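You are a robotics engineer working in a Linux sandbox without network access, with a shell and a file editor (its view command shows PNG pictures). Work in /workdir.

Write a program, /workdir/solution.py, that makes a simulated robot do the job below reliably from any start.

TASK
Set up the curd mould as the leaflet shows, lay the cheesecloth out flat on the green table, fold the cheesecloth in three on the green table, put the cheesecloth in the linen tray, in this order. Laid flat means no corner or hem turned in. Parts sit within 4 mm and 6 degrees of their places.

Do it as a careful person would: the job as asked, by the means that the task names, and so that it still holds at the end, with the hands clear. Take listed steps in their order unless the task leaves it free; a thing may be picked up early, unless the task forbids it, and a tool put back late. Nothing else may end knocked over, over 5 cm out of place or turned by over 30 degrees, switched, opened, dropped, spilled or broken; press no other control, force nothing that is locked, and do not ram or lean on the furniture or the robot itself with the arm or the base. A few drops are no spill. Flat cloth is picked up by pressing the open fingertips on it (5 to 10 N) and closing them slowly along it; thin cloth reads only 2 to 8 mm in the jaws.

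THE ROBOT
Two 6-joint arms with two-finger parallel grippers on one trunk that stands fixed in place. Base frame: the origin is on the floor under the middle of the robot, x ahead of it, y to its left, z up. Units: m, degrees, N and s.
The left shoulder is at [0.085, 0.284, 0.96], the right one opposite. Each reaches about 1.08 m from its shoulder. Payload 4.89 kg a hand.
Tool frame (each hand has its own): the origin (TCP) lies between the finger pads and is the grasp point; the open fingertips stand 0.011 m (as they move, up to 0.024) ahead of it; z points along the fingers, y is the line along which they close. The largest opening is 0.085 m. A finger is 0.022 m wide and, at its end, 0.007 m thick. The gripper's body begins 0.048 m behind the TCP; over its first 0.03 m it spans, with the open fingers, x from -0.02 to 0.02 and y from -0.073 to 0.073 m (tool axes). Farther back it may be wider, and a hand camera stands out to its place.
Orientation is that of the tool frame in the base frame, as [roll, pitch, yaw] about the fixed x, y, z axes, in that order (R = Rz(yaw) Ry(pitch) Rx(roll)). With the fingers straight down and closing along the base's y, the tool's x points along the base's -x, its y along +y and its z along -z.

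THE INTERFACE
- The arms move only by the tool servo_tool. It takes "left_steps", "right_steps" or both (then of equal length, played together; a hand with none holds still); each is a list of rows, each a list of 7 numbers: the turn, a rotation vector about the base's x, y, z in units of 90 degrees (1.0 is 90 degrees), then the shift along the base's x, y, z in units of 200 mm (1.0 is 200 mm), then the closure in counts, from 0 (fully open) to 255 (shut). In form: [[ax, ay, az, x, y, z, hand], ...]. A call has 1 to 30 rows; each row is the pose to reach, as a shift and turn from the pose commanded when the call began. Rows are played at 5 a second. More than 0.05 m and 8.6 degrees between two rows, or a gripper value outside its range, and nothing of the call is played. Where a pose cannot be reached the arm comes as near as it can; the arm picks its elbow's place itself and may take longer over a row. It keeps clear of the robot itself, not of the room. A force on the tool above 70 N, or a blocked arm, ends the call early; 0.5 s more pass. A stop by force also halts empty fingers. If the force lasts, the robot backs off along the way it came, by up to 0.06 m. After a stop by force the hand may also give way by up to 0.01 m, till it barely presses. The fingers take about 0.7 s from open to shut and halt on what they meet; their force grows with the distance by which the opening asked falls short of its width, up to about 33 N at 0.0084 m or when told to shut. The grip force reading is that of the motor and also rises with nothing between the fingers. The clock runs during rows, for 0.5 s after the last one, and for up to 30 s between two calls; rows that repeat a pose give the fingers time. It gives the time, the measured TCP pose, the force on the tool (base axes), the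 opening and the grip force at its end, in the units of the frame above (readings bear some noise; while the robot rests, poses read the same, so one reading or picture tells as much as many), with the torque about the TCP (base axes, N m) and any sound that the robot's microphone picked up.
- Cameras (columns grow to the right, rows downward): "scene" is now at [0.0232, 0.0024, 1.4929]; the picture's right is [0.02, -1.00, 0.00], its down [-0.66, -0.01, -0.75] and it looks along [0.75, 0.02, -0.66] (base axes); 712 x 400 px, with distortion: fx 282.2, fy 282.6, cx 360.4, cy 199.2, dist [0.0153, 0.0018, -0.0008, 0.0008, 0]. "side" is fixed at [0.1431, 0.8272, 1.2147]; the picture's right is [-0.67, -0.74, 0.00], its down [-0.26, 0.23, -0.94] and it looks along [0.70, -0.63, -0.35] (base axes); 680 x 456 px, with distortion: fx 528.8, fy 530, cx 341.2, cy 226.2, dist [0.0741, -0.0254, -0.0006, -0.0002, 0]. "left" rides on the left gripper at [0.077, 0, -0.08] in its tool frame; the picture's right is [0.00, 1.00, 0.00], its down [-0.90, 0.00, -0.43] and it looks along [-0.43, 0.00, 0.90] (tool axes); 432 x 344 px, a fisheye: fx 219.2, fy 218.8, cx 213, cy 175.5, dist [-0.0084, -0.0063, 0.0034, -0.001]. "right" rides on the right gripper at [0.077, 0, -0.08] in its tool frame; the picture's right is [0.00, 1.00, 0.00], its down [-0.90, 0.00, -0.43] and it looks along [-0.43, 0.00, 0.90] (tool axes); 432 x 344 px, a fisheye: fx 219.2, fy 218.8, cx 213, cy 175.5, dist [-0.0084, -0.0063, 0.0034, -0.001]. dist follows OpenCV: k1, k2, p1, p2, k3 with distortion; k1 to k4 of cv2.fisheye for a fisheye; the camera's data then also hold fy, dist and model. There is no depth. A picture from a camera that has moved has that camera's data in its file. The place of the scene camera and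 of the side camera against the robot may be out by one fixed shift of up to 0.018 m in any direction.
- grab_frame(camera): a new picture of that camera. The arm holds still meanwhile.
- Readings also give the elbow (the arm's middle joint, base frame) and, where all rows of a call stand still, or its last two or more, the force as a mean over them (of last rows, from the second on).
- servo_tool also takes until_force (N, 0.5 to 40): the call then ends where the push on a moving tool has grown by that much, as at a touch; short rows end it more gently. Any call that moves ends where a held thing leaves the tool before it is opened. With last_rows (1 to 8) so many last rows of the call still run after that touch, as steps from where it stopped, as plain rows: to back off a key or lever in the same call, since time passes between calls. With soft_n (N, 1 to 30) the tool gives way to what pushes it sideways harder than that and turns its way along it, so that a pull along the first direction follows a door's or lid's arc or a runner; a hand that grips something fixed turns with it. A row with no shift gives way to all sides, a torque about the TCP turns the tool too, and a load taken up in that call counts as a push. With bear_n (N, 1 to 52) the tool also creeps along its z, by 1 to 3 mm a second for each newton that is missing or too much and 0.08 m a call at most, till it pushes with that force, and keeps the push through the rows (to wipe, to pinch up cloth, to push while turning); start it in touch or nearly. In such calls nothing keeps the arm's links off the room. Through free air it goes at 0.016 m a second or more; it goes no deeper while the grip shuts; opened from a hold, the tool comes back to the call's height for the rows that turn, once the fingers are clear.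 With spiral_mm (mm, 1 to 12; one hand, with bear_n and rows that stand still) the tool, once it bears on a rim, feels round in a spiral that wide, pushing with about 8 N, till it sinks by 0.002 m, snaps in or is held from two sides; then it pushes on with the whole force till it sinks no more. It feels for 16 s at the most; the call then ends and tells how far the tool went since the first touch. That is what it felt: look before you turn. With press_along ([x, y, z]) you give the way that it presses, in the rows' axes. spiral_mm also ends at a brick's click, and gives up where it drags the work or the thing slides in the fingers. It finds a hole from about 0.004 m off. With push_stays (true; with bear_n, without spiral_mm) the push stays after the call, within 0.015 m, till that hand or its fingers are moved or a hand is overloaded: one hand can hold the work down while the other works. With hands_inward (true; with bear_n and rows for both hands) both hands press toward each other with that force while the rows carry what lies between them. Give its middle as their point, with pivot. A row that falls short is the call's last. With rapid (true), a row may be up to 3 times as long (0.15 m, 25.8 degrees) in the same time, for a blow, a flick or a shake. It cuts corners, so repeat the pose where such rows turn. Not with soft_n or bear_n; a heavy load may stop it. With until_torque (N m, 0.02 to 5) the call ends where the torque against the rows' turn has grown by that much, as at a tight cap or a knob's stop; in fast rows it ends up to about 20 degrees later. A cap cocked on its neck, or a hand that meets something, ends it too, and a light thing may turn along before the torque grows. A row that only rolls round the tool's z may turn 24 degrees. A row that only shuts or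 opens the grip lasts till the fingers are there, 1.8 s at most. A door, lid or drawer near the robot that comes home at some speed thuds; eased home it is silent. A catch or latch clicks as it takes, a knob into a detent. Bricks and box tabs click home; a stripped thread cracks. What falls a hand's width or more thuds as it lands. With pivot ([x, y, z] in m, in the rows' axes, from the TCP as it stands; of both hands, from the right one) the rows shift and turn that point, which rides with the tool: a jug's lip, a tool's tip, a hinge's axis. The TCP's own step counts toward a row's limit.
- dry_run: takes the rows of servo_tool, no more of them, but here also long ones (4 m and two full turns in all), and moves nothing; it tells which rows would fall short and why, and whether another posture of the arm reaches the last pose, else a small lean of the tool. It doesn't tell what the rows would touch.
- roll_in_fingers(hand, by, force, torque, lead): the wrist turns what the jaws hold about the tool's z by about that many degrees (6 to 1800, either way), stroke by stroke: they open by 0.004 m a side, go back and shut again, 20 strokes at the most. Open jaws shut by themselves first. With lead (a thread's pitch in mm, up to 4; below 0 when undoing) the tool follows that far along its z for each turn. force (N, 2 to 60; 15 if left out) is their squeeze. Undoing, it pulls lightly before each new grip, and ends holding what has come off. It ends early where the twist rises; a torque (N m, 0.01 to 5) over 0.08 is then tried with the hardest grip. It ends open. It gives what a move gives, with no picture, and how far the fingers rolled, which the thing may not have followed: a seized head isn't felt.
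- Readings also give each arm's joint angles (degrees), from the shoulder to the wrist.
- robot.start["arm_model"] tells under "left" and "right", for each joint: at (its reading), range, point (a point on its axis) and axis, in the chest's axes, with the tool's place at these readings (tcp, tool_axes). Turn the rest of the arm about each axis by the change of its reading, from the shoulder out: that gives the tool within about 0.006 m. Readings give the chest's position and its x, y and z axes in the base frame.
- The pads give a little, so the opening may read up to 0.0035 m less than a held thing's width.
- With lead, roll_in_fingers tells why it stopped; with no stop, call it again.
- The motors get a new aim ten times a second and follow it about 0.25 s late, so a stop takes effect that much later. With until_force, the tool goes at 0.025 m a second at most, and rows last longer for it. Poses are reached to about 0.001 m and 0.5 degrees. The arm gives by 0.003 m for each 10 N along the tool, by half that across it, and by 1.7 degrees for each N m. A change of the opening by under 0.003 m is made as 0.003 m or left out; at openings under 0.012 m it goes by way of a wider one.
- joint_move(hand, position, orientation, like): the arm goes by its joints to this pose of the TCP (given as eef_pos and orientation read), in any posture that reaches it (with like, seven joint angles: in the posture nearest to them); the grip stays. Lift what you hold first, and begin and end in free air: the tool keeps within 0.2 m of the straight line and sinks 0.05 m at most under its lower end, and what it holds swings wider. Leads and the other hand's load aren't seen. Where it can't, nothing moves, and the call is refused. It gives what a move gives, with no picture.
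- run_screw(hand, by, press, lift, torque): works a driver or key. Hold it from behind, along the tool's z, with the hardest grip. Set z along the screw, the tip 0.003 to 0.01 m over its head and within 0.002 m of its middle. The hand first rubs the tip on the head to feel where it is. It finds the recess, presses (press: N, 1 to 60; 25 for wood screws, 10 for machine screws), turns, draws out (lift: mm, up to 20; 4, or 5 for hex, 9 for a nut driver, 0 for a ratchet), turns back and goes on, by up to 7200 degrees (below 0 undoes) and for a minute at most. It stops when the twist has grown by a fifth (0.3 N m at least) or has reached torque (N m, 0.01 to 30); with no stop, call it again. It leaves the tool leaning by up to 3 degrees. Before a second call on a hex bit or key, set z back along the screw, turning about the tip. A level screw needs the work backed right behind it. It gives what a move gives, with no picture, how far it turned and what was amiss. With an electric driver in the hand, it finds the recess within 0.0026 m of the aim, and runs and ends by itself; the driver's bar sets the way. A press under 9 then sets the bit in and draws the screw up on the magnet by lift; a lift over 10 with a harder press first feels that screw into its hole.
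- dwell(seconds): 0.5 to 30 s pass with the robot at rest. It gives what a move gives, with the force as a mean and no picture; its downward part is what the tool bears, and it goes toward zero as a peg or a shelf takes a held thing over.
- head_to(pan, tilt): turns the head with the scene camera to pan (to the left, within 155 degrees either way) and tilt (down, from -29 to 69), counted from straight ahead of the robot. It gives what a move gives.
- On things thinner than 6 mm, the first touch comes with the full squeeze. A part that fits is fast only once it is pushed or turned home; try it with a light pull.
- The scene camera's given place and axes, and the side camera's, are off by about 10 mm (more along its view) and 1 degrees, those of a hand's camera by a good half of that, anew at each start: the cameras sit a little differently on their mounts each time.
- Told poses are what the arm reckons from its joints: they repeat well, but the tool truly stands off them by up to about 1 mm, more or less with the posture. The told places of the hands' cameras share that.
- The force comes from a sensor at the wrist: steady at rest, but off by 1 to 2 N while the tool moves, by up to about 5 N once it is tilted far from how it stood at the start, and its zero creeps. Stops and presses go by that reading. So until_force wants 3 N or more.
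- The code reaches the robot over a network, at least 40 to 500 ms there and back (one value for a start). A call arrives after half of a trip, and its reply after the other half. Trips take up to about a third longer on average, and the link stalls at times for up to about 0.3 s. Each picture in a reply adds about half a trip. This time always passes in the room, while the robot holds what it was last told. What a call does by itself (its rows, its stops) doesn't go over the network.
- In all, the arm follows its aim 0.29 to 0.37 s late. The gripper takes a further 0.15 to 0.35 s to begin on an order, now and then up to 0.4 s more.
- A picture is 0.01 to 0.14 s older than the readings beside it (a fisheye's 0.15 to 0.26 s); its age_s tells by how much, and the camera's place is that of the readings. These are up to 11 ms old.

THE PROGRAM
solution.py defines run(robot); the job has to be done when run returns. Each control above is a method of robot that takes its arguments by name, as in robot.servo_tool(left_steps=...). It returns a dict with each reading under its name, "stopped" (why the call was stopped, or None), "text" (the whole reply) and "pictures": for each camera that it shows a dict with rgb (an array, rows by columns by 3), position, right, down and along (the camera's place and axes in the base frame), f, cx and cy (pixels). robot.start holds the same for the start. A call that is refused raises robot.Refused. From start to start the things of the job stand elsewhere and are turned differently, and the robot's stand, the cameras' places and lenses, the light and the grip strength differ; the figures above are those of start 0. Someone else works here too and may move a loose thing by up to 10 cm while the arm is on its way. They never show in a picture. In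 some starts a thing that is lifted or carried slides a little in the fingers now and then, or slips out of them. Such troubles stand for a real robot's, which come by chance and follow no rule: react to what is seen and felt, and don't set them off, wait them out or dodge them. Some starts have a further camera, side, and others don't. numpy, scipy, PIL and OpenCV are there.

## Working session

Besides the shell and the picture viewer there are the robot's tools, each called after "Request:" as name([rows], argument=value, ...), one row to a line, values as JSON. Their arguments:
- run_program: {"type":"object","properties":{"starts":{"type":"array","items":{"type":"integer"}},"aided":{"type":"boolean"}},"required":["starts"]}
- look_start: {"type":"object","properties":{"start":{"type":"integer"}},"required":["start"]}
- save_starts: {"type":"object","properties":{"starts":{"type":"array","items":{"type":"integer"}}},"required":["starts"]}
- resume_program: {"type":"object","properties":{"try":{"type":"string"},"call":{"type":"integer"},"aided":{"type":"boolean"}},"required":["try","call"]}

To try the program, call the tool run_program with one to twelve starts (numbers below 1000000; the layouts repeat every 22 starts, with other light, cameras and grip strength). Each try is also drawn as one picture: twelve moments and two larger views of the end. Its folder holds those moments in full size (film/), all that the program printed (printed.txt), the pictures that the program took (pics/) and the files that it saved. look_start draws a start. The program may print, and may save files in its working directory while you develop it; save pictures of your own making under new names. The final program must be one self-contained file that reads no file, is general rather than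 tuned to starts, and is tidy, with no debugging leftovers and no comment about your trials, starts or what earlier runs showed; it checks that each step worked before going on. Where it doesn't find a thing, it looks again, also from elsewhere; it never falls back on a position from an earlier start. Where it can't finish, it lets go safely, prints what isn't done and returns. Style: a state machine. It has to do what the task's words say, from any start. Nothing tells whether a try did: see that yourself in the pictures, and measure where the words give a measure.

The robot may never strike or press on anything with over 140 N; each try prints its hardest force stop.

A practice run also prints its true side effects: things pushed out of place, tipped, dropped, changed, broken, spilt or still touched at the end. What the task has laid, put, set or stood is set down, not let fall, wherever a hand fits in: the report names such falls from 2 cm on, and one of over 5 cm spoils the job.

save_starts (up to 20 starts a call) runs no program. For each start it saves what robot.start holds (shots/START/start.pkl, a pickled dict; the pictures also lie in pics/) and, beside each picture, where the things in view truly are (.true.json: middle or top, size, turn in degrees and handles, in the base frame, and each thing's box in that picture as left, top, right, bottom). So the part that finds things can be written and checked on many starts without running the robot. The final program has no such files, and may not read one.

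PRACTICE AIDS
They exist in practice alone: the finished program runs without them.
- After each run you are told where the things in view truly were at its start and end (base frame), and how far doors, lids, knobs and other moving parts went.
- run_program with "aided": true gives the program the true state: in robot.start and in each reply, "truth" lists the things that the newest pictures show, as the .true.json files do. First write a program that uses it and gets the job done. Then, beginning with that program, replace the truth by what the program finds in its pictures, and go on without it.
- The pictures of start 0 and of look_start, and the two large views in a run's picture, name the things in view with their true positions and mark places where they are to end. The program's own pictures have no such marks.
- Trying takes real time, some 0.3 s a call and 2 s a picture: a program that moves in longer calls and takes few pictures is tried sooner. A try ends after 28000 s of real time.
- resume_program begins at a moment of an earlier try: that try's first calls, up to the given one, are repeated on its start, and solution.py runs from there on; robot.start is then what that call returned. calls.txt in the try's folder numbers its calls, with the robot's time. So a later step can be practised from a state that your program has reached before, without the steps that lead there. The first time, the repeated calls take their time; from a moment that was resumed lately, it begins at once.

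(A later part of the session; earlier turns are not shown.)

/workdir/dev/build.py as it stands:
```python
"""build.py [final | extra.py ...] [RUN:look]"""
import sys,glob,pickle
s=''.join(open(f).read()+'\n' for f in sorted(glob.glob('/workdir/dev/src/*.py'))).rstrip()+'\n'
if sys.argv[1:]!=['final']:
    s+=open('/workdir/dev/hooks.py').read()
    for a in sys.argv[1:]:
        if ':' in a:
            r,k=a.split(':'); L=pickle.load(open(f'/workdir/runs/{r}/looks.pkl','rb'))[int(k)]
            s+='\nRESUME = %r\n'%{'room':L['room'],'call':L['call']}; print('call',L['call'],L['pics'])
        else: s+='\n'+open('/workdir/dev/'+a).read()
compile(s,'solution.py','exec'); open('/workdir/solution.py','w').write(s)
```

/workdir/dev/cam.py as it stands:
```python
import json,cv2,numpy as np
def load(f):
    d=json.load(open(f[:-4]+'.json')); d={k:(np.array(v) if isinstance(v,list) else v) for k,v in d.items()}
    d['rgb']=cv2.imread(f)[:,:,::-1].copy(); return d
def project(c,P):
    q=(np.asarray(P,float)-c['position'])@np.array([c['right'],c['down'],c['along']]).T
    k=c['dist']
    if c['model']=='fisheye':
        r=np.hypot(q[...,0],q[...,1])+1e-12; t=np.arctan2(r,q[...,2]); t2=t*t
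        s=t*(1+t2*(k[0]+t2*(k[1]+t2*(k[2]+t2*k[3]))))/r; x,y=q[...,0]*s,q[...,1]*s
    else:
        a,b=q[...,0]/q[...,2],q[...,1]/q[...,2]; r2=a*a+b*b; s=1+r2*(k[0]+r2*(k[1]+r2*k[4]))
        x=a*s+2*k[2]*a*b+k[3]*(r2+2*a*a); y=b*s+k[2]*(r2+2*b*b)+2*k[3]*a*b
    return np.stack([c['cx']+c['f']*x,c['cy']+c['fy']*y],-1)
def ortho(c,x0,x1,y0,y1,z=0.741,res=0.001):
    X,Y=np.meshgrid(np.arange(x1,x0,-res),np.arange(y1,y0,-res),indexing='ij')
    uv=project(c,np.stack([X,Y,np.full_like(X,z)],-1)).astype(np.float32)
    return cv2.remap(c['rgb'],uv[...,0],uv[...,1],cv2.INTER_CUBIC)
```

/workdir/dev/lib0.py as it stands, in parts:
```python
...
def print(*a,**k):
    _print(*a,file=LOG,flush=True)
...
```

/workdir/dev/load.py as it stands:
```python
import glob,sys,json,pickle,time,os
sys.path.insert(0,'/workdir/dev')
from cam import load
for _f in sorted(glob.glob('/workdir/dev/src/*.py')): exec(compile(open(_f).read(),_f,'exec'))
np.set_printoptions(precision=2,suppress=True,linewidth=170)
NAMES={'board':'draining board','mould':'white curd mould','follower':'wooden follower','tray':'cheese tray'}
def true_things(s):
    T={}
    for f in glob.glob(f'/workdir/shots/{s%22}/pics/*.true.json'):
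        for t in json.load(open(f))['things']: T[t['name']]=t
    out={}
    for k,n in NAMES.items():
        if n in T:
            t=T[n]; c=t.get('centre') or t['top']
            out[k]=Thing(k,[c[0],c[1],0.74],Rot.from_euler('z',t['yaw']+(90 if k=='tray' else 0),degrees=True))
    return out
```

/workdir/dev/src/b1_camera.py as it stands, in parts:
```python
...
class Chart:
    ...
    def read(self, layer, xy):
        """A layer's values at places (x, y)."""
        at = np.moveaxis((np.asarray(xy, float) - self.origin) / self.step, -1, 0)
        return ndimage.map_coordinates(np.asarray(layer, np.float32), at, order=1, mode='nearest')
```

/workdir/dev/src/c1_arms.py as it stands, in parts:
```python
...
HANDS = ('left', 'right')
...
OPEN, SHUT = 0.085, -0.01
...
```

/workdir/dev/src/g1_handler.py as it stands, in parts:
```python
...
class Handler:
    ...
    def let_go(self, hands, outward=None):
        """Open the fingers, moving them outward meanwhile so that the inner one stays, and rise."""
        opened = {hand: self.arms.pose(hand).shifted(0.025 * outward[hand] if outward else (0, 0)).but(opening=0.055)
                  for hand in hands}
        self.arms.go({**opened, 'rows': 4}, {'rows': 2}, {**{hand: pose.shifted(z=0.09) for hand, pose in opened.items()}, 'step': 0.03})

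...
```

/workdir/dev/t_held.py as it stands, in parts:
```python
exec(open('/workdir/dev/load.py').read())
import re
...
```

View /workdir/start0/pics/000_scene.png

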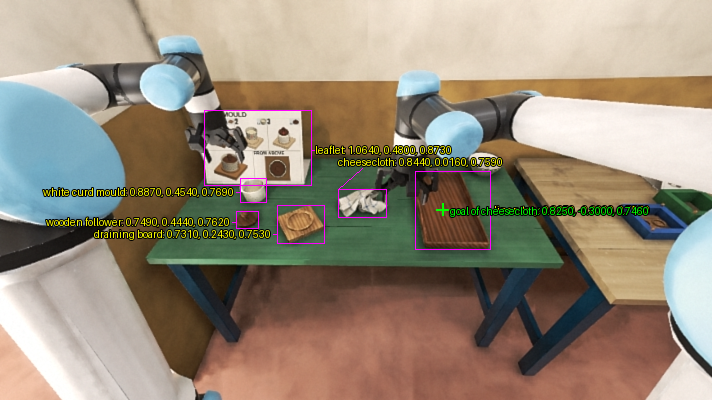

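```bash
cd /workdir && grep -l "Blocked" runs/021_*/log.txt; tail -22 runs/021_start0/log.txt | cut -c1-220; for f in $(grep -l "out of reach" runs/021_*/log.txt); do echo $f; grep -v '^ *File\|^    ' $f | tail -9 | cut -c1-260; done
```

```text
runs/021_start0/log.txt
runs/021_start2/log.txt
runs/021_start3/log.txt
runs/021_start6/log.txt
runs/021_start9/log.txt
    state = getattr(self, state)()
  File "solution.py", line 1204, in g
    r = f(s, *a, **k)
  File "solution.py", line 1112, in fit_part
    self.fitter.set_into(self.plan.kind)
    ~~~~~~~~~~~~~~~~~~~~^^^^^^^^^^^^^^^^
  File "solution.py", line 1204, in g
    r = f(s, *a, **k)
  File "solution.py", line 821, in set_into
    self.carry(base)
    ~~~~~~~~~~^^^^^^
  File "solution.py", line 814, in carry
    self.arms.go(*legs, {'left': self.pose_for(np.r_[base.xy, heights[-1]]), 'step': 0.025})
    ~~~~~~~~~~~~^^^^^^^^^^^^^^^^^^^^^^^^^^^^^^^^^^^^^^^^^^^^^^^^^^^^^^^^^^^^^^^^^^^^^^^^^^^^
  File "solution.py", line 402, in go
    if self.play(path[first:first + 30], options):
       ~~~~~~~~~^^^^^^^^^^^^^^^^^^^^^^^^^^^^^^^^^
  File "solution.py", line 424, in play
    raise Blocked(self.reading['stopped'] or 'out of reach')
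<run_path>.Blocked: stopped in row 10 (left hand): the held thing left the tool; the commanded pose is now the measured one

SUM m+ in f+ EXC Blocked('stopped in row 10 (left hand): the held thing left the tool; the comman
runs/021_start0/log.txt
#51 t=90 r=193 n2  L [0.7485, 0.4441, 0.8231] F[-0.4, 0.0, 0.5] w0.0548 g0 
#52 t=93 r=196 n9 until_force L [0.7483, 0.444, 0.7826] F[-0.2, -0.1, 0.8] w0.0548 g0 
#53 t=95 r=199 n5  L [0.7486, 0.4436, 0.7814] F[0.3, -0.7, 0.6] w0.0255 g32 
#54 t=96 r=201 n3  L [0.7483, 0.4433, 0.7943] F[0.1, 0.0, -0.6] w0.0255 g33 
#55 t=99 r=205 n17  L [0.7426, 0.3688, 0.8492] F[-0.5, -0.2, 0.5] w0.0000 g24 stopped in row 10 (left hand): the held thing left the tool; the commanded pose is now the measured one
Traceback (most recent call last):
<run_path>.Blocked: stopped in row 10 (left hand): the held thing left the tool; the commanded pose is now the measured one

SUM m+ in f+ EXC Blocked('stopped in row 10 (left hand): the held thing left the tool; the comman
runs/021_start2/log.txt
#74 t=140 r=265 n5 bear_n L [0.8487, -0.0303, 0.7604] F[-0.1, -1.2, 6.1] w0.0611 g1 R [0.8557, -0.1885, 0.7591] F[-1.4, -0.1, 7.5] w0.0627 g2 
#75 t=143 r=282 n8 bear_n L [0.8616, -0.047, 0.7662] F[-1.5, 1.2, 12.7] w0.0125 g1 R [0.8344, -0.1932, 0.7653] F[2.1, -0.3, 13.0] w0.0139 g1 
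#76 t=145 r=299 n4  L [0.8604, -0.0463, 0.7839] F[-0.3, -0.5, -0.5] w0.0026 g30 R [0.8325, -0.1937, 0.7822] F[0.8, 0.3, -0.4] w0.0020 g29 
   PINCH [] left [ 0.848 -0.03 ] yaw 40 lean 0 (0.83,-0.01 h22 a82 l0.50) right [ 0.856 -0.188] yaw 102 lean 0 (0.89,-0.19 h10 a88 l0.10)
#77 t=149 r=317 n9  L [0.8604, -0.0463, 0.7838] F[-0.6, -0.7, -0.3] w0.0548 g0 R [0.8322, -0.1938, 0.8123] F[0.2, 1.0, -0.3] w0.0551 g0 
Traceback (most recent call last):
<run_path>.Blocked: out of reach

SUM m+ in f+ in 16 [x- x-] EXC Blocked('out of reach')
runs/021_start3/log.txt
#126 t=200 r=577 n5 bear_n R [0.9138, -0.0885, 0.7607] F[-0.3, 0.8, 6.6] w0.0623 g1 
#127 t=203 r=599 n8 bear_n R [0.9226, -0.0589, 0.7682] F[-1.0, 1.2, 12.0] w0.0043 g18 
#128 t=205 r=610 n4  R [0.9224, -0.0597, 0.7859] F[0.5, 0.1, 0.0] w0.0029 g43 
   PINCH [] right [ 0.915 -0.09 ] yaw -17 lean 4 (0.91,-0.12 h16 a86 l0.10)
#129 t=208 r=626 n9  R [0.9206, -0.0606, 0.845] F[0.5, 0.3, 0.2] w0.0548 g0 
Traceback (most recent call last):
<run_path>.Blocked: out of reach

SUM m+ in f+ in 17 [x-] 20 [x-] 22 [x-] 22 [x-] EXC Blocked('out of reach')
runs/021_start6/log.txt
#173 t=260 r=609 n5 bear_n L [0.8442, -0.0555, 0.7626] F[0.9, 0.9, 5.8] w0.0615 g1 R [0.9833, -0.1214, 0.7604] F[-1.6, -0.2, 7.7] w0.0625 g1 
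#174 t=262 r=626 n8 bear_n L [0.8683, -0.0541, 0.7678] F[-1.1, -0.5, 10.0] w0.0127 g12 R [1.0043, -0.1364, 0.7659] F[-4.6, 1.6, 7.9] w0.0075 g0 
#175 t=264 r=641 n4  L [0.8665, -0.0528, 0.7863] F[0.4, 0.8, -0.8] w0.0032 g6 R [1.0054, -0.1376, 0.7866] F[-0.9, -0.6, 0.3] w0.0000 g15 
   PINCH [] left [ 0.843 -0.057] yaw -87 lean 4 (0.81,-0.06 h22 a97 l0.30) right [ 0.988 -0.115] yaw 54 lean 20 (0.96,-0.10 h0 a179 l0.00)
#176 t=268 r=666 n9  L [0.8668, -0.0527, 0.7866] F[-0.2, 0.6, -1.0] w0.0553 g0 R [1.0046, -0.1373, 0.8161] F[-0.8, -0.3, -0.1] w0.0548 g0 
Traceback (most recent call last):
<run_path>.Blocked: out of reach

SUM m+ NOTIN m+ NOTIN m+ in f+ in 18 [x-] 17 [x- x-] EXC Blocked('out of reach')
runs/021_start9/log.txt
#90 t=145 r=290 n5 bear_n L [0.8077, -0.0796, 0.7605] F[0.3, 0.9, 5.4] w0.0616 g1 R [0.7686, -0.2087, 0.7599] F[-1.7, -0.5, 8.1] w0.0601 g3 
#91 t=148 r=313 n8 bear_n L [0.8376, -0.0751, 0.7659] F[-1.7, -0.9, 7.2] w0.0032 g5 R [0.7423, -0.1937, 0.7652] F[2.0, -1.5, 7.1] w0.0022 g9 
#92 t=150 r=325 n4  L [0.8376, -0.0744, 0.7864] F[-0.1, 1.2, 0.0] w0.0029 g4 R [0.7415, -0.1934, 0.7861] F[0.0, -0.2, -0.8] w0.0022 g9 
   PINCH [] left [ 0.807 -0.08 ] yaw -80 lean 0 (0.78,-0.08 h6 a88 l0.29) right [ 0.768 -0.209] yaw 60 lean 0 (0.79,-0.23 h0 a95 l0.18)
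#93 t=153 r=339 n9  L [0.8363, -0.0725, 0.8369] F[-0.2, 0.0, -0.1] w0.0547 g0 R [0.7414, -0.1934, 0.846] F[0.4, 0.4, -0.8] w0.0551 g0 
Traceback (most recent call last):
<run_path>.Blocked: out of reach

SUM m+ in f+ in 16 [x- x-] EXC Blocked('out of reach')
```

```bash
cd /workdir && ls runs/021_start0 runs/021_start0/film; tail -5 runs/021_start0/calls.txt | cut -c1-400; cat runs/021_start1/log.txt | cut -c1-200 | sed -n 1,110p
```

```text
runs/021_start0:
calls.txt
film
film.png
log.txt
pics
printed.txt
solution.py

runs/021_start0/film:
00_0s.png
01_6s.png
02_19s.png
03_27s.png
04_40s.png
05_48s.png
06_60s.png
07_66s.png
08_81s.png
09_86s.png
10_99s.png
11_99s.png
51 90.4 s servo_tool
52 93.0 s servo_tool
53 94.8 s servo_tool
54 96.1 s servo_tool
55 98.7 s servo_tool
== survey
#1 t=3 r=5 n9  L [0.7998, 0.3005, 1.0739] F[-0.3, -0.5, -0.3] w0.0851 g0 R [0.7999, -0.2702, 1.0739] F[-0.1, -0.1, -0.1] w0.0851 g0 
#3 t=6 r=12 n8  R [0.7003, -0.2194, 0.834] F[-0.1, 0.8, 1.0] w0.0000 g24 
#4 t=10 r=19 n29 until_force R [0.7001, -0.2201, 0.7643] F[-0.1, 0.3, 1.5] w0.0000 g24 stopped in row 17 (right hand): the force on the tool changed by as much as was asked; the commanded pose now lie
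#5 t=11 r=22 n3 bear_n R [0.7001, -0.2201, 0.7643] F[-1.3, 0.2, 4.8] w0.0000 g24 
#6 t=12 r=25 n2  R [0.6997, -0.22, 0.8315] F[-0.2, 0.2, -0.4] w0.0000 g24 
#7 t=15 r=30 n8  R [0.7996, -0.2702, 1.0742] F[-0.5, 0.5, -0.3] w0.0851 g0 
#9 t=20 r=39 n14  R [0.8234, -0.4533, 1.0048] F[-0.3, 0.3, 0.1] w0.0851 g0 
#11 t=24 r=51 n14  R [0.823, -0.4537, 1.0046] F[-1.3, 0.0, 0.4] w0.0851 g0 
#13 t=28 r=60 n14  R [0.8228, -0.4547, 1.004] F[-0.6, -0.3, 1.0] w0.0851 g0 
   calib tray err [-0.3  1.3  0.6] tilt 0.0/0 seen 0.88 [-0.009 -0.429 -0.655] [ 5.443 -1.517  2.027] 0.7405999999999999
#15 t=32 r=72 n14  R [0.5597, -0.4002, 1.0442] F[0.0, 0.1, 0.7] w0.0851 g0 
#16 t=34 r=75 n3  L [0.8, 0.3, 1.0737] F[-0.1, -1.0, 0.4] w0.0851 g0 
#18 t=38 r=85 n14  L [0.7906, 0.1157, 0.8849] F[0.7, 0.6, 0.7] w0.0851 g0 
#20 t=42 r=94 n14  L [0.8147, 0.1407, 0.8844] F[0.0, -0.4, 0.0] w0.0851 g0 
#22 t=46 r=104 n14  L [0.7912, 0.1663, 0.8844] F[0.9, -0.7, -0.3] w0.0851 g0 
   calib board err [-0.1  0.6  0.6] tilt 0.0/0 seen 0.95 [0.153 0.586 0.42 ] [ -1.382   3.639 -15.762] 0.7405999999999999
   table 0.5800000000000002 0.5724260212237546 (np.float64(-0.342664172897487), np.float64(0.060968611055616545)) [array([0.937, 0.056])]
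#24 t=51 r=113 n14  L [0.7995, 0.2997, 1.0742] F[0.9, -0.2, -0.3] w0.0851 g0 
#26 t=54 r=120 n8  L [0.7054, 0.3979, 0.8947] F[0.4, -0.1, 0.4] w0.0851 g0 
   found 034_left.png follower err [0.4 0.5 1.1] tilt 0.0/0 seen 1.00
== check_mould
#28 t=58 r=128 n9  L [0.8214, 0.1382, 0.924] F[-0.3, -0.2, 0.7] w0.0851 g0 
   refit 037_left.png board err [-0.1  0.7  0.6] tilt 0.0/0 seen 1.00
   refit 037_left.png mould err [ -71.3 -283.3   18.6] tilt 0.0/0 seen 0.31
#30 t=62 r=138 n8  L [0.8008, 0.2993, 1.0735] F[0.7, -0.7, 0.5] w0.0851 g0 
#32 t=65 r=144 n8  L [0.8835, 0.414, 0.8946] F[0.2, -0.7, 0.6] w0.0851 g0 
   found 042_left.png mould err [0.  0.5 0.6] tilt 0.0/0 seen 1.00
== fit_part
#34 t=68 r=150 n5  L [0.8501, 0.3707, 0.8458] F[0.3, -0.6, 0.7] w0.0851 g0 
   refit 044_left.png mould err [-0.1 -0.2  0.6] tilt 0.0/0 seen 0.90
#36 t=70 r=155 n2  L [0.8503, 0.3721, 0.8445] F[1.0, -0.3, 0.0] w0.0339 g0 
#37 t=73 r=158 n8 until_force L [0.8498, 0.3716, 0.8056] F[0.0, -0.3, 1.0] w0.0339 g0 
#38 t=75 r=163 n5  L [0.8497, 0.3716, 0.8045] F[0.4, 0.4, 0.8] w0.0063 g30 
#39 t=77 r=166 n3  L [0.8505, 0.3706, 0.8168] F[-0.2, -0.1, -2.7] w0.0063 g30 
#40 t=81 r=175 n17  L [0.7817, 0.0935, 0.8432] F[-0.1, 0.2, -2.7] w0.0063 g29 
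   refit 052_left.png mould err [-3.2 -3.4  8.5] tilt 7.6/1 seen 0.46
   refit 052_left.png board err [0.7 0.5 0.6] tilt 0.0/0 seen 0.60
#42 t=83 r=182 n2  L [0.785, 0.1007, 0.833] F[-1.6, -0.4, -0.5] w0.0063 g30 
#43 t=84 r=185 n7 until_force L [0.7848, 0.1004, 0.8325] F[-0.8, -1.4, -1.0] w0.0063 g30 stopped in row 3 (left hand): the force on the tool changed by as much as was asked; the commanded pose now lie
#44 t=86 r=188 n3  L [0.7861, 0.1014, 0.8391] F[0.3, -0.6, -2.0] w0.0063 g30 
   refit 056_left.png mould err [-5.4 -6.4 11. ] tilt 0.6/8 seen 0.05
   refit 056_left.png board err [0.3 0.4 0.6] tilt 0.0/0 seen 0.63
#46 t=88 r=193 n1  L [0.785, 0.1006, 0.8334] F[0.5, -0.8, -2.1] w0.0063 g30 
#47 t=89 r=196 n8 until_force L [0.7848, 0.1003, 0.8327] F[0.1, -0.2, -1.9] w0.0063 g29 stopped in row 3 (left hand): the force on the tool changed by as much as was asked; the commanded pose now lies
#48 t=91 r=198 n3  L [0.7853, 0.1011, 0.8397] F[-0.2, -1.1, -2.5] w0.0063 g29 
   refit 061_left.png mould err [-2.3 -2.5  4.3] tilt 2.1/8 seen 0.49
   refit 061_left.png board err [0.6 0.5 0.6] tilt 0.0/0 seen 0.64
#50 t=92 r=203 n1  L [0.7868, 0.1001, 0.8378] F[0.1, 0.0, -2.3] w0.0063 g30 
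#51 t=94 r=207 n7 until_force L [0.786, 0.1, 0.8334] F[-0.2, -1.4, -0.9] w0.0063 g30 stopped in row 4 (left hand): the force on the tool changed by as much as was asked; the commanded pose now lies on
#52 t=96 r=211 n3  L [0.7864, 0.1012, 0.8438] F[0.2, -0.6, -2.5] w0.0063 g30 
   refit 066_left.png mould err [-0.1 -0.1  0.8] tilt 10.4/9 seen 0.63
   refit 066_left.png board err [0.5 0.6 0.6] tilt 0.0/0 seen 0.63
#54 t=97 r=216 n2  L [0.7817, 0.0922, 0.8343] F[0.7, -0.1, -1.3] w0.0063 g30 
#55 t=100 r=222 n8 until_force L [0.781, 0.0919, 0.822] F[0.6, 0.1, -0.9] w0.0063 g29 stopped in row 7 (left hand): the force on the tool changed by as much as was asked; the commanded pose now lies o
#56 t=103 r=227 n9  L [0.7806, 0.0922, 0.8824] F[0.0, -0.5, -0.4] w0.0311 g0 
== check_mould
#57 t=105 r=230 n4  L [0.8216, 0.1379, 0.9237] F[0.3, -0.9, -0.1] w0.0851 g0 
   refit 073_left.png board err [0.1 0.7 0.6] tilt 0.0/0 seen 0.88
   refit 073_left.png mould err [-0.1  0.8  0.6] tilt 0.0/0 seen 1.00
#59 t=108 r=235 n9  L [0.705, 0.3976, 0.8948] F[0.6, -1.0, 0.0] w0.0851 g0 
   found 075_left.png follower err [0.7 0.4 1.1] tilt 0.0/0 seen 1.00
== fit_part
#61 t=110 r=239 n4  L [0.6717, 0.3987, 0.8231] F[-0.1, -0.2, 0.0] w0.0851 g0 
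   refit 078_left.png follower err [0.3 0.8 1.1] tilt 0.0/0 seen 0.95
#63 t=112 r=244 n2  L [0.6703, 0.399, 0.8215] F[0.3, -0.6, 0.0] w0.0542 g0 
#64 t=115 r=247 n8 until_force L [0.6707, 0.3982, 0.7825] F[-0.1, -0.5, 0.1] w0.0542 g0 
#65 t=116 r=249 n5  L [0.6706, 0.3981, 0.7825] F[-0.2, -0.4, 0.1] w0.0255 g30 
#66 t=118 r=252 n2  L [0.6705, 0.399, 0.7935] F[0.0, 0.2, -0.9] w0.0255 g30 
#67 t=122 r=261 n19  L [0.7826, 0.1371, 0.8696] F[-0.4, 0.0, -1.1] w0.0255 g30 
   refit 085_left.png follower err [-8.6  6.2 10.7] tilt 8.0/0 seen 0.26
   refit 085_left.png mould err [-0.5  0.9  0.6] tilt 0.0/0 seen 0.67
#69 t=124 r=266 n1  L [0.7833, 0.1383, 0.8632] F[-0.2, -0.4, -0.4] w0.0255 g29 
#70 t=127 r=272 n12 until_force L [0.7835, 0.1374, 0.8387] F[0.2, 0.0, 0.8] w0.0255 g30 stopped in row 11 (left hand): the force on the tool changed by as much as was asked; the commanded pose now lie
#71 t=131 r=278 n8  L [0.7827, 0.1376, 0.8983] F[-0.2, -0.2, -0.3] w0.0473 g0 
== check_mould
#72 t=132 r=281 n4  L [0.8219, 0.1384, 0.9246] F[-0.3, -0.3, -0.1] w0.0851 g0 
   refit 092_left.png board err [0.2 0.5 0.6] tilt 0.0/0 seen 0.88
   refit 092_left.png mould err [-0.   0.7  0.6] tilt 0.0/0 seen 1.00
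== check_cloth
#74 t=136 r=287 n11  L [0.8854, -0.0285, 0.9331] F[-0.5, -0.4, -1.4] w0.0851 g0 R [0.89, -0.2504, 0.9339] F[-0.8, 0.4, -0.5] w0.0851 g0 
#77 t=140 r=295 n7  L [0.7098, -0.0312, 0.9345] F[0.0, 0.2, -0.4] w0.0851 g0 R [0.7097, -0.2516, 0.9343] F[-1.1, 0.5, 0.6] w0.0851 g0 
#80 t=143 r=303 n6  L [0.779, -0.0305, 1.0541] F[0.6, -0.1, -0.7] w0.0851 g0 R [0.7805, -0.2506, 1.0549] F[-1.3, -0.1, 0.0] w0.0851 g0 
   LOOK 0 094_left.png area 0.15 [0.17  0.124] flat False (0.17, 0.817, [[0.838, -0.041, 0.744], [0.825, -0.167, 0.742], [0.78, -0.096, 0.745], [0.864, -0.019, 0.741]]) (0.89,-0.02 h16 a90 l0.45)
== spread
#83 t=148 r=313 n16  L [0.8623, -0.0262, 0.835] F[0.3, 0.0, -0.2] w0.0633 g0 R [0.8292, -0.1647, 0.8343] F[0.0, 0.6, 0.3] w0.0612 g0 
#84 t=150 r=319 n3  L [0.862, -0.0275, 0.7753] F[-0.1, 0.1, 0.0] w0.0633 g0 R [0.8289, -0.1648, 0.7758] F[-0.8, 0.5, 0.5] w0.0612 g0 
#85 t=151 r=328 n5 bear_n L [0.8619, -0.0277, 0.7616] F[0.0, -0.4, 0.4] w0.0598 g1 R [0.8292, -0.165, 0.7622] F[-0.8, 0.6, 1.2] w0.0612 g0 
#86 t=153 r=339 n5 bear_n L [0.8623, -0.0279, 0.7605] F[-0.4, 0.3, 7.1] w0.0609 g1 R [0.8291, -0.1647, 0.759] F[0.1, 0.1, 6.1] w0.0616 g1 
#87 t=157 r=373 n8 bear_n L [0.8327, -0.035, 0.7661] F[-0.3, -0.1, 10.3] w0.0056 g3 R [0.7995, -0.1676, 0.7646] F[3.1, 0.2, 6.4] w0.0018 g22 
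#88 t=159 r=396 n4  L [0.8311, -0.035, 0.7842] F[0.6, 0.4, -0.7] w0.0021 g30 R [0.7979, -0.1679, 0.7858] F[-0.5, 0.4, 0.0] w0.0018 g22 
   PINCH [] left [ 0.862 -0.029] yaw -77 lean 4 (0.89,-0.02 h16 a90 l0.45) right [ 0.829 -0.165] yaw 95 lean 0 (0.86,-0.17 h30 a96 l0.02)
#89 t=163 r=418 n10  L [0.8314, -0.0351, 0.8742] F[0.2, -0.1, -1.2] w0.0549 g0 R [0.7982, -0.168, 0.8757] F[-1.6, 0.3, 0.7] w0.0549 g0 
== check_cloth
#90 t=167 r=425 n15  L [0.8848, -0.0278, 0.9341] F[-0.5, -0.2, -2.2] w0.0847 g0 R [0.8903, -0.2505, 0.9342] F[-0.4, 0.4, -0.4] w0.0851 g0 
#93 t=170 r=436 n7  L [0.7102, -0.0313, 0.9344] F[0.9, 0.4, -0.4] w0.0847 g0 R [0.7095, -0.2515, 0.9346] F[-0.7, -0.5, 0.8] w0.0851 g0 
#96 t=174 r=445 n6  L [0.7785, -0.0292, 1.0537] F[0.0, 0.0, -0.6] w0.0847 g0 R [0.7795, -0.2504, 1.0536] F[-0.8, 0.7, 0.1] w0.0851 g0 
   LOOK 1 114_left.png area 0.16 [0.155 0.131] flat False (0.18, 0.804, [[0.826, -0.043, 0.741], [0.789, -0.177, 0.741], [0.764, -0.084, 0.741], [0.844, -0.027, 0.741]]) (0.87,-0.02 h2 a100 l0.15)
== trail
#99 t=178 r=456 n13  L [0.5599, 0.3993, 1.0441] F[0.6, -0.6, -0.3] w0.0847 g0 
#100 t=181 r=462 n10  R [0.8527, -0.0445, 0.8354] F[-0.3, 0.4, 0.5] w0.0619 g0 
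#101 t=182 r=469 n3  R [0.8526, -0.0448, 0.777] F[-0.7, 0.0, 2.9] w0.0623 g1 
#102 t=184 r=479 n5 bear_n R [0.8523, -0.0447, 0.7711] F[-0.7, -0.6, 1.6] w0.0619 g0 
#103 t=186 r=490 n5 bear_n R [0.8521, -0.0445, 0.7655] F[0.0, 1.0, 2.8] w0.0619 g0 
#104 t=188 r=499 n5 bear_n R [0.8527, -0.0444, 0.7635] F[-0.5, 0.7, 5.6] w0.0623 g1 
#105 t=192 r=524 n8 bear_n R [0.8367, -0.0705, 0.7684] F[0.8, 1.7, 6.5] w0.0035 g6 
#106 t=193 r=534 n4  R [0.8354, -0.0716, 0.7895] F[-0.3, 0.3, 0.3] w0.0028 g3 
   PINCH [] right [ 0.852 -0.044] yaw -32 lean 0 (0.87,-0.02 h2 a100 l0.15)
#107 t=197 r=554 n9  R [0.8355, -0.0716, 0.8795] F[-1.2, -0.3, -0.1] w0.0549 g0 
== check_cloth
```

View /workdir/runs/021_start0/film.png

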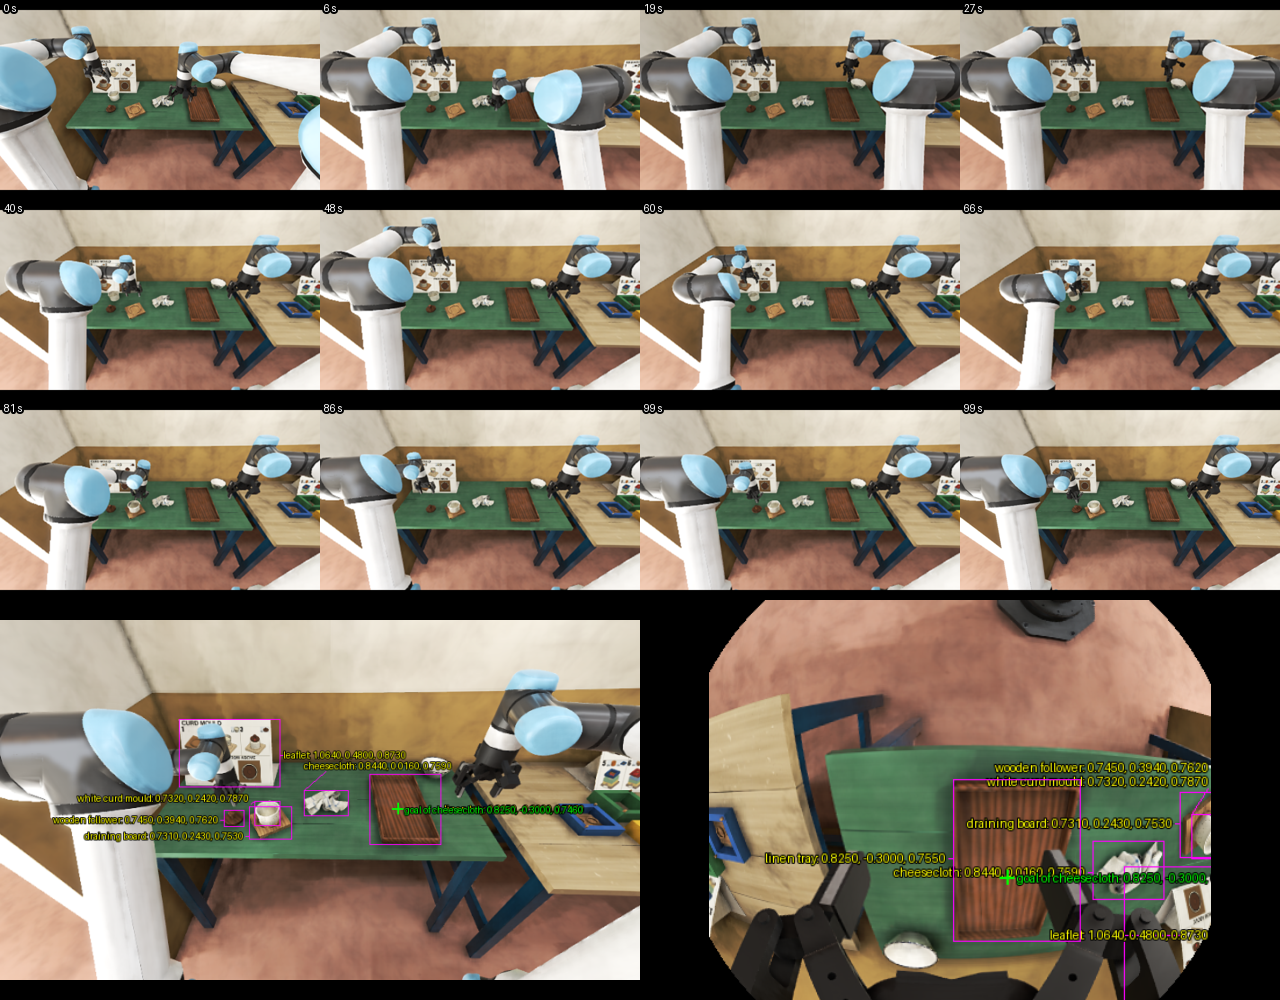

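```bash
cd /workdir && cat > dev/x2.py <<'EOF'
def main(job):
    a = job.arms
    a.openings = {h: SHUT for h in HANDS}
    try: job.handler.let_go(HANDS)
    except Blocked as e: print(e)
    print(a.reading['text'][:1500])
    print(sorted(a.reading))
EOF
python dev/build.py x2.py 021_start2:0
```

```text
call 70 ['080_left.png', '081_right.png', '084_left.png', '085_right.png', '087_left.png', '088_right.png']
```

Request:
resume_program(try="021_start2", call=76, aided=true)

```text
start 2: the program ran to its end; ended at 149 s after 1 calls; force stops 0; side effects: yd cheese cloth is still touched; picture: runs/022_start2/film.png
truly, at the start (base frame, m): draining board middle [0.836, 0.204, 0.753], turned 157.0 degrees; white curd mould middle [0.814, 0.483, 0.769], turned -85.0 degrees; wooden follower middle [0.728, 0.359, 0.762], turned 10.0 degrees; cheesecloth middle [0.866, -0.111, 0.763], its own corners [[0.818, -0.105, 0.741], [0.893, -0.189, 0.744], [0.837, -0.107, 0.785], [0.871, -0.017, 0.741]], 18% lying open; green table top [0.875, -0.05, 0.74], turned -90.0 degrees; cheese tray top [0.825, -0.4, 0.746], turned -90.0 degrees
truly, at the end (base frame, m): draining board middle [0.836, 0.204, 0.753], turned 157.0 degrees; white curd mould middle [0.838, 0.204, 0.787], turned -89.0 degrees; wooden follower middle [0.838, 0.204, 0.818], turned 9.0 degrees; cheesecloth middle [0.865, -0.113, 0.76], its own corners [[0.809, -0.111, 0.741], [0.847, -0.201, 0.741], [0.833, -0.101, 0.775], [0.865, -0.02, 0.741]], 20% lying open; green table top [0.875, -0.05, 0.74], turned -90.0 degrees; cheese tray top [0.825, -0.4, 0.746], turned -90.0 degrees; linen tray middle [0.825, -0.4, 0.755], turned -90.0 degrees
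out of reach
time_s: 148.8
left_eef_pos: [0.8605, -0.0463, 0.7839]
left_orientation: [-179.5, 0.5, -139.9]
left_wrist_force: [-0.3, -0.5, -0.1]
left_moment: [0.06, -0.05, -0.01]
left_width: 0.0548
left_grip_force: 0.0
left_joint angles: [22.0, 83.7, 0.0, 3.6, 88.0, 90.2, 62.1]
left_elbow: [0.4491, 0.2561, 1.0059]
left hand out of reach, approached as far as the arm can: row 7 (row 7: joint 3 at its end (1 is at the shoulder); short by 0.03 m and 0.0 degrees)
right_eef_pos: [0.8323, -0.1935, 0.8119]
right_orientation: [-179.6, 0.3, -77.6]
right_wrist_force: [0.4, 0.3, -0.1]
right_moment: [-0.05, 0.07, 0.0]
right_width: 0.0551
right_grip_force: 0.1
right_joint angles: [6.6, 52.4, 0.0, 62.7, 115.4, 89.7, -95.7]
right_elbow: [0.394, -0.3739, 1.219]
left joints allow a turn about the tool's z of: [230.0, -110.0]
right joints allow a turn about the tool's z of: [270.0, -80.0]
chest position: [0.0001, 0.0, 0.9601]
chest axes: [[1.0, 0.0, 0.0], [0.0, 1.0, 0.0], [0.0, 0.0, 1.0]]
head pan, tilt: [-4.2, 43.9]
['chest axes', 'chest position', 'head pan, tilt', 'left hand out of reach, approached as far as the arm can', "left joints allow a turn about the tool's z of", 'left_eef_pos', 'left_elbow', 'left_grip_force', 'left_joint angles', 'left_moment', 'left_orientation', 'left_width', 'left_wrist_force', 'pictures', "right joints allow a turn about the tool's z of", 'right_eef_pos', 'right_elbow', 'right_grip_force', 'right_joint angles', 'right_moment', 'right_orientation', 'right_width', 'right_wrist_force', 'stopped', 'text', 'time_s', 'truth']
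| done 0 real 359
```

```bash
cd /workdir && cat > dev/t_leaf.py <<'EOF'
exec(open('/workdir/dev/load.py').read())
for s in [0,1,2,3,4,5,6,7,8,9,10,12]:
    T={}
    for f in glob.glob(f'/workdir/shots/{s%22}/pics/*.true.json'):
        for t in json.load(open(f))['things']: T[t['name']]=t
    l=[x for x in open(f'runs/021_start{s}/log.txt') if x.startswith('   table')][0]
    t=T.get('leaflet'); print(s,l.split(')) ')[1].strip(),t and {k:v for k,v in t.items() if k not in('name','box')}, l.split(')) ')[0][-70:].replace('np.float64',''))
EOF
python dev/t_leaf.py
```

```text
0 [array([0.964, 0.268])] {'centre': [1.064, 0.48, 0.873], 'size': [0.42, 0.193, 0.265], 'yaw': -90.0, 'tilt': 0, 'foot_top_z': [0.74, 1.005]} 1051 ((-0.19374066885695357), (0.15266680581129205
1 [array([0.937, 0.056])] None 37546 ((-0.342664172897487), (0.060968611055616545
2 [array([0.967, 0.16 ])] None 5624 ((-0.29334343952614755), (0.11787161805373733
3 [array([0.946, 0.143])] {'centre': [1.043, 0.362, 0.873], 'size': [0.42, 0.193, 0.265], 'yaw': -89.0, 'tilt': 0, 'foot_top_z': [0.74, 1.005]} 74545 ((-0.2926685286027628), (0.09564617972155144
4 [array([0.97 , 0.269])] None 99508 ((-0.1893399827918139), (0.23076837719344054
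5 [array([0.943, 0.197])] None 27897 ((-0.24529558398048742), (0.2084432636918251
6 [array([0.967, 0.217])] None 6489 ((-0.24527353328691895), (0.15843000164297769
7 [array([0.967, 0.215])] None 41303 ((-0.24358955615413092), (0.1201863652787854
8 [array([0.967, 0.418])] None 172 ((-0.043552318431497525), (0.30995598741265973
9 [array([0.949, 0.078])] None 0677 ((-0.34515230989918566), (0.07037942430958019
10 [array([0.97 , 0.212])] None 2601243 ((-0.24466928858001413), (0.11181219862393
12 [array([0.967, 0.108])] None 77916 ((-0.3424326539158791), (0.11477323453187968
```

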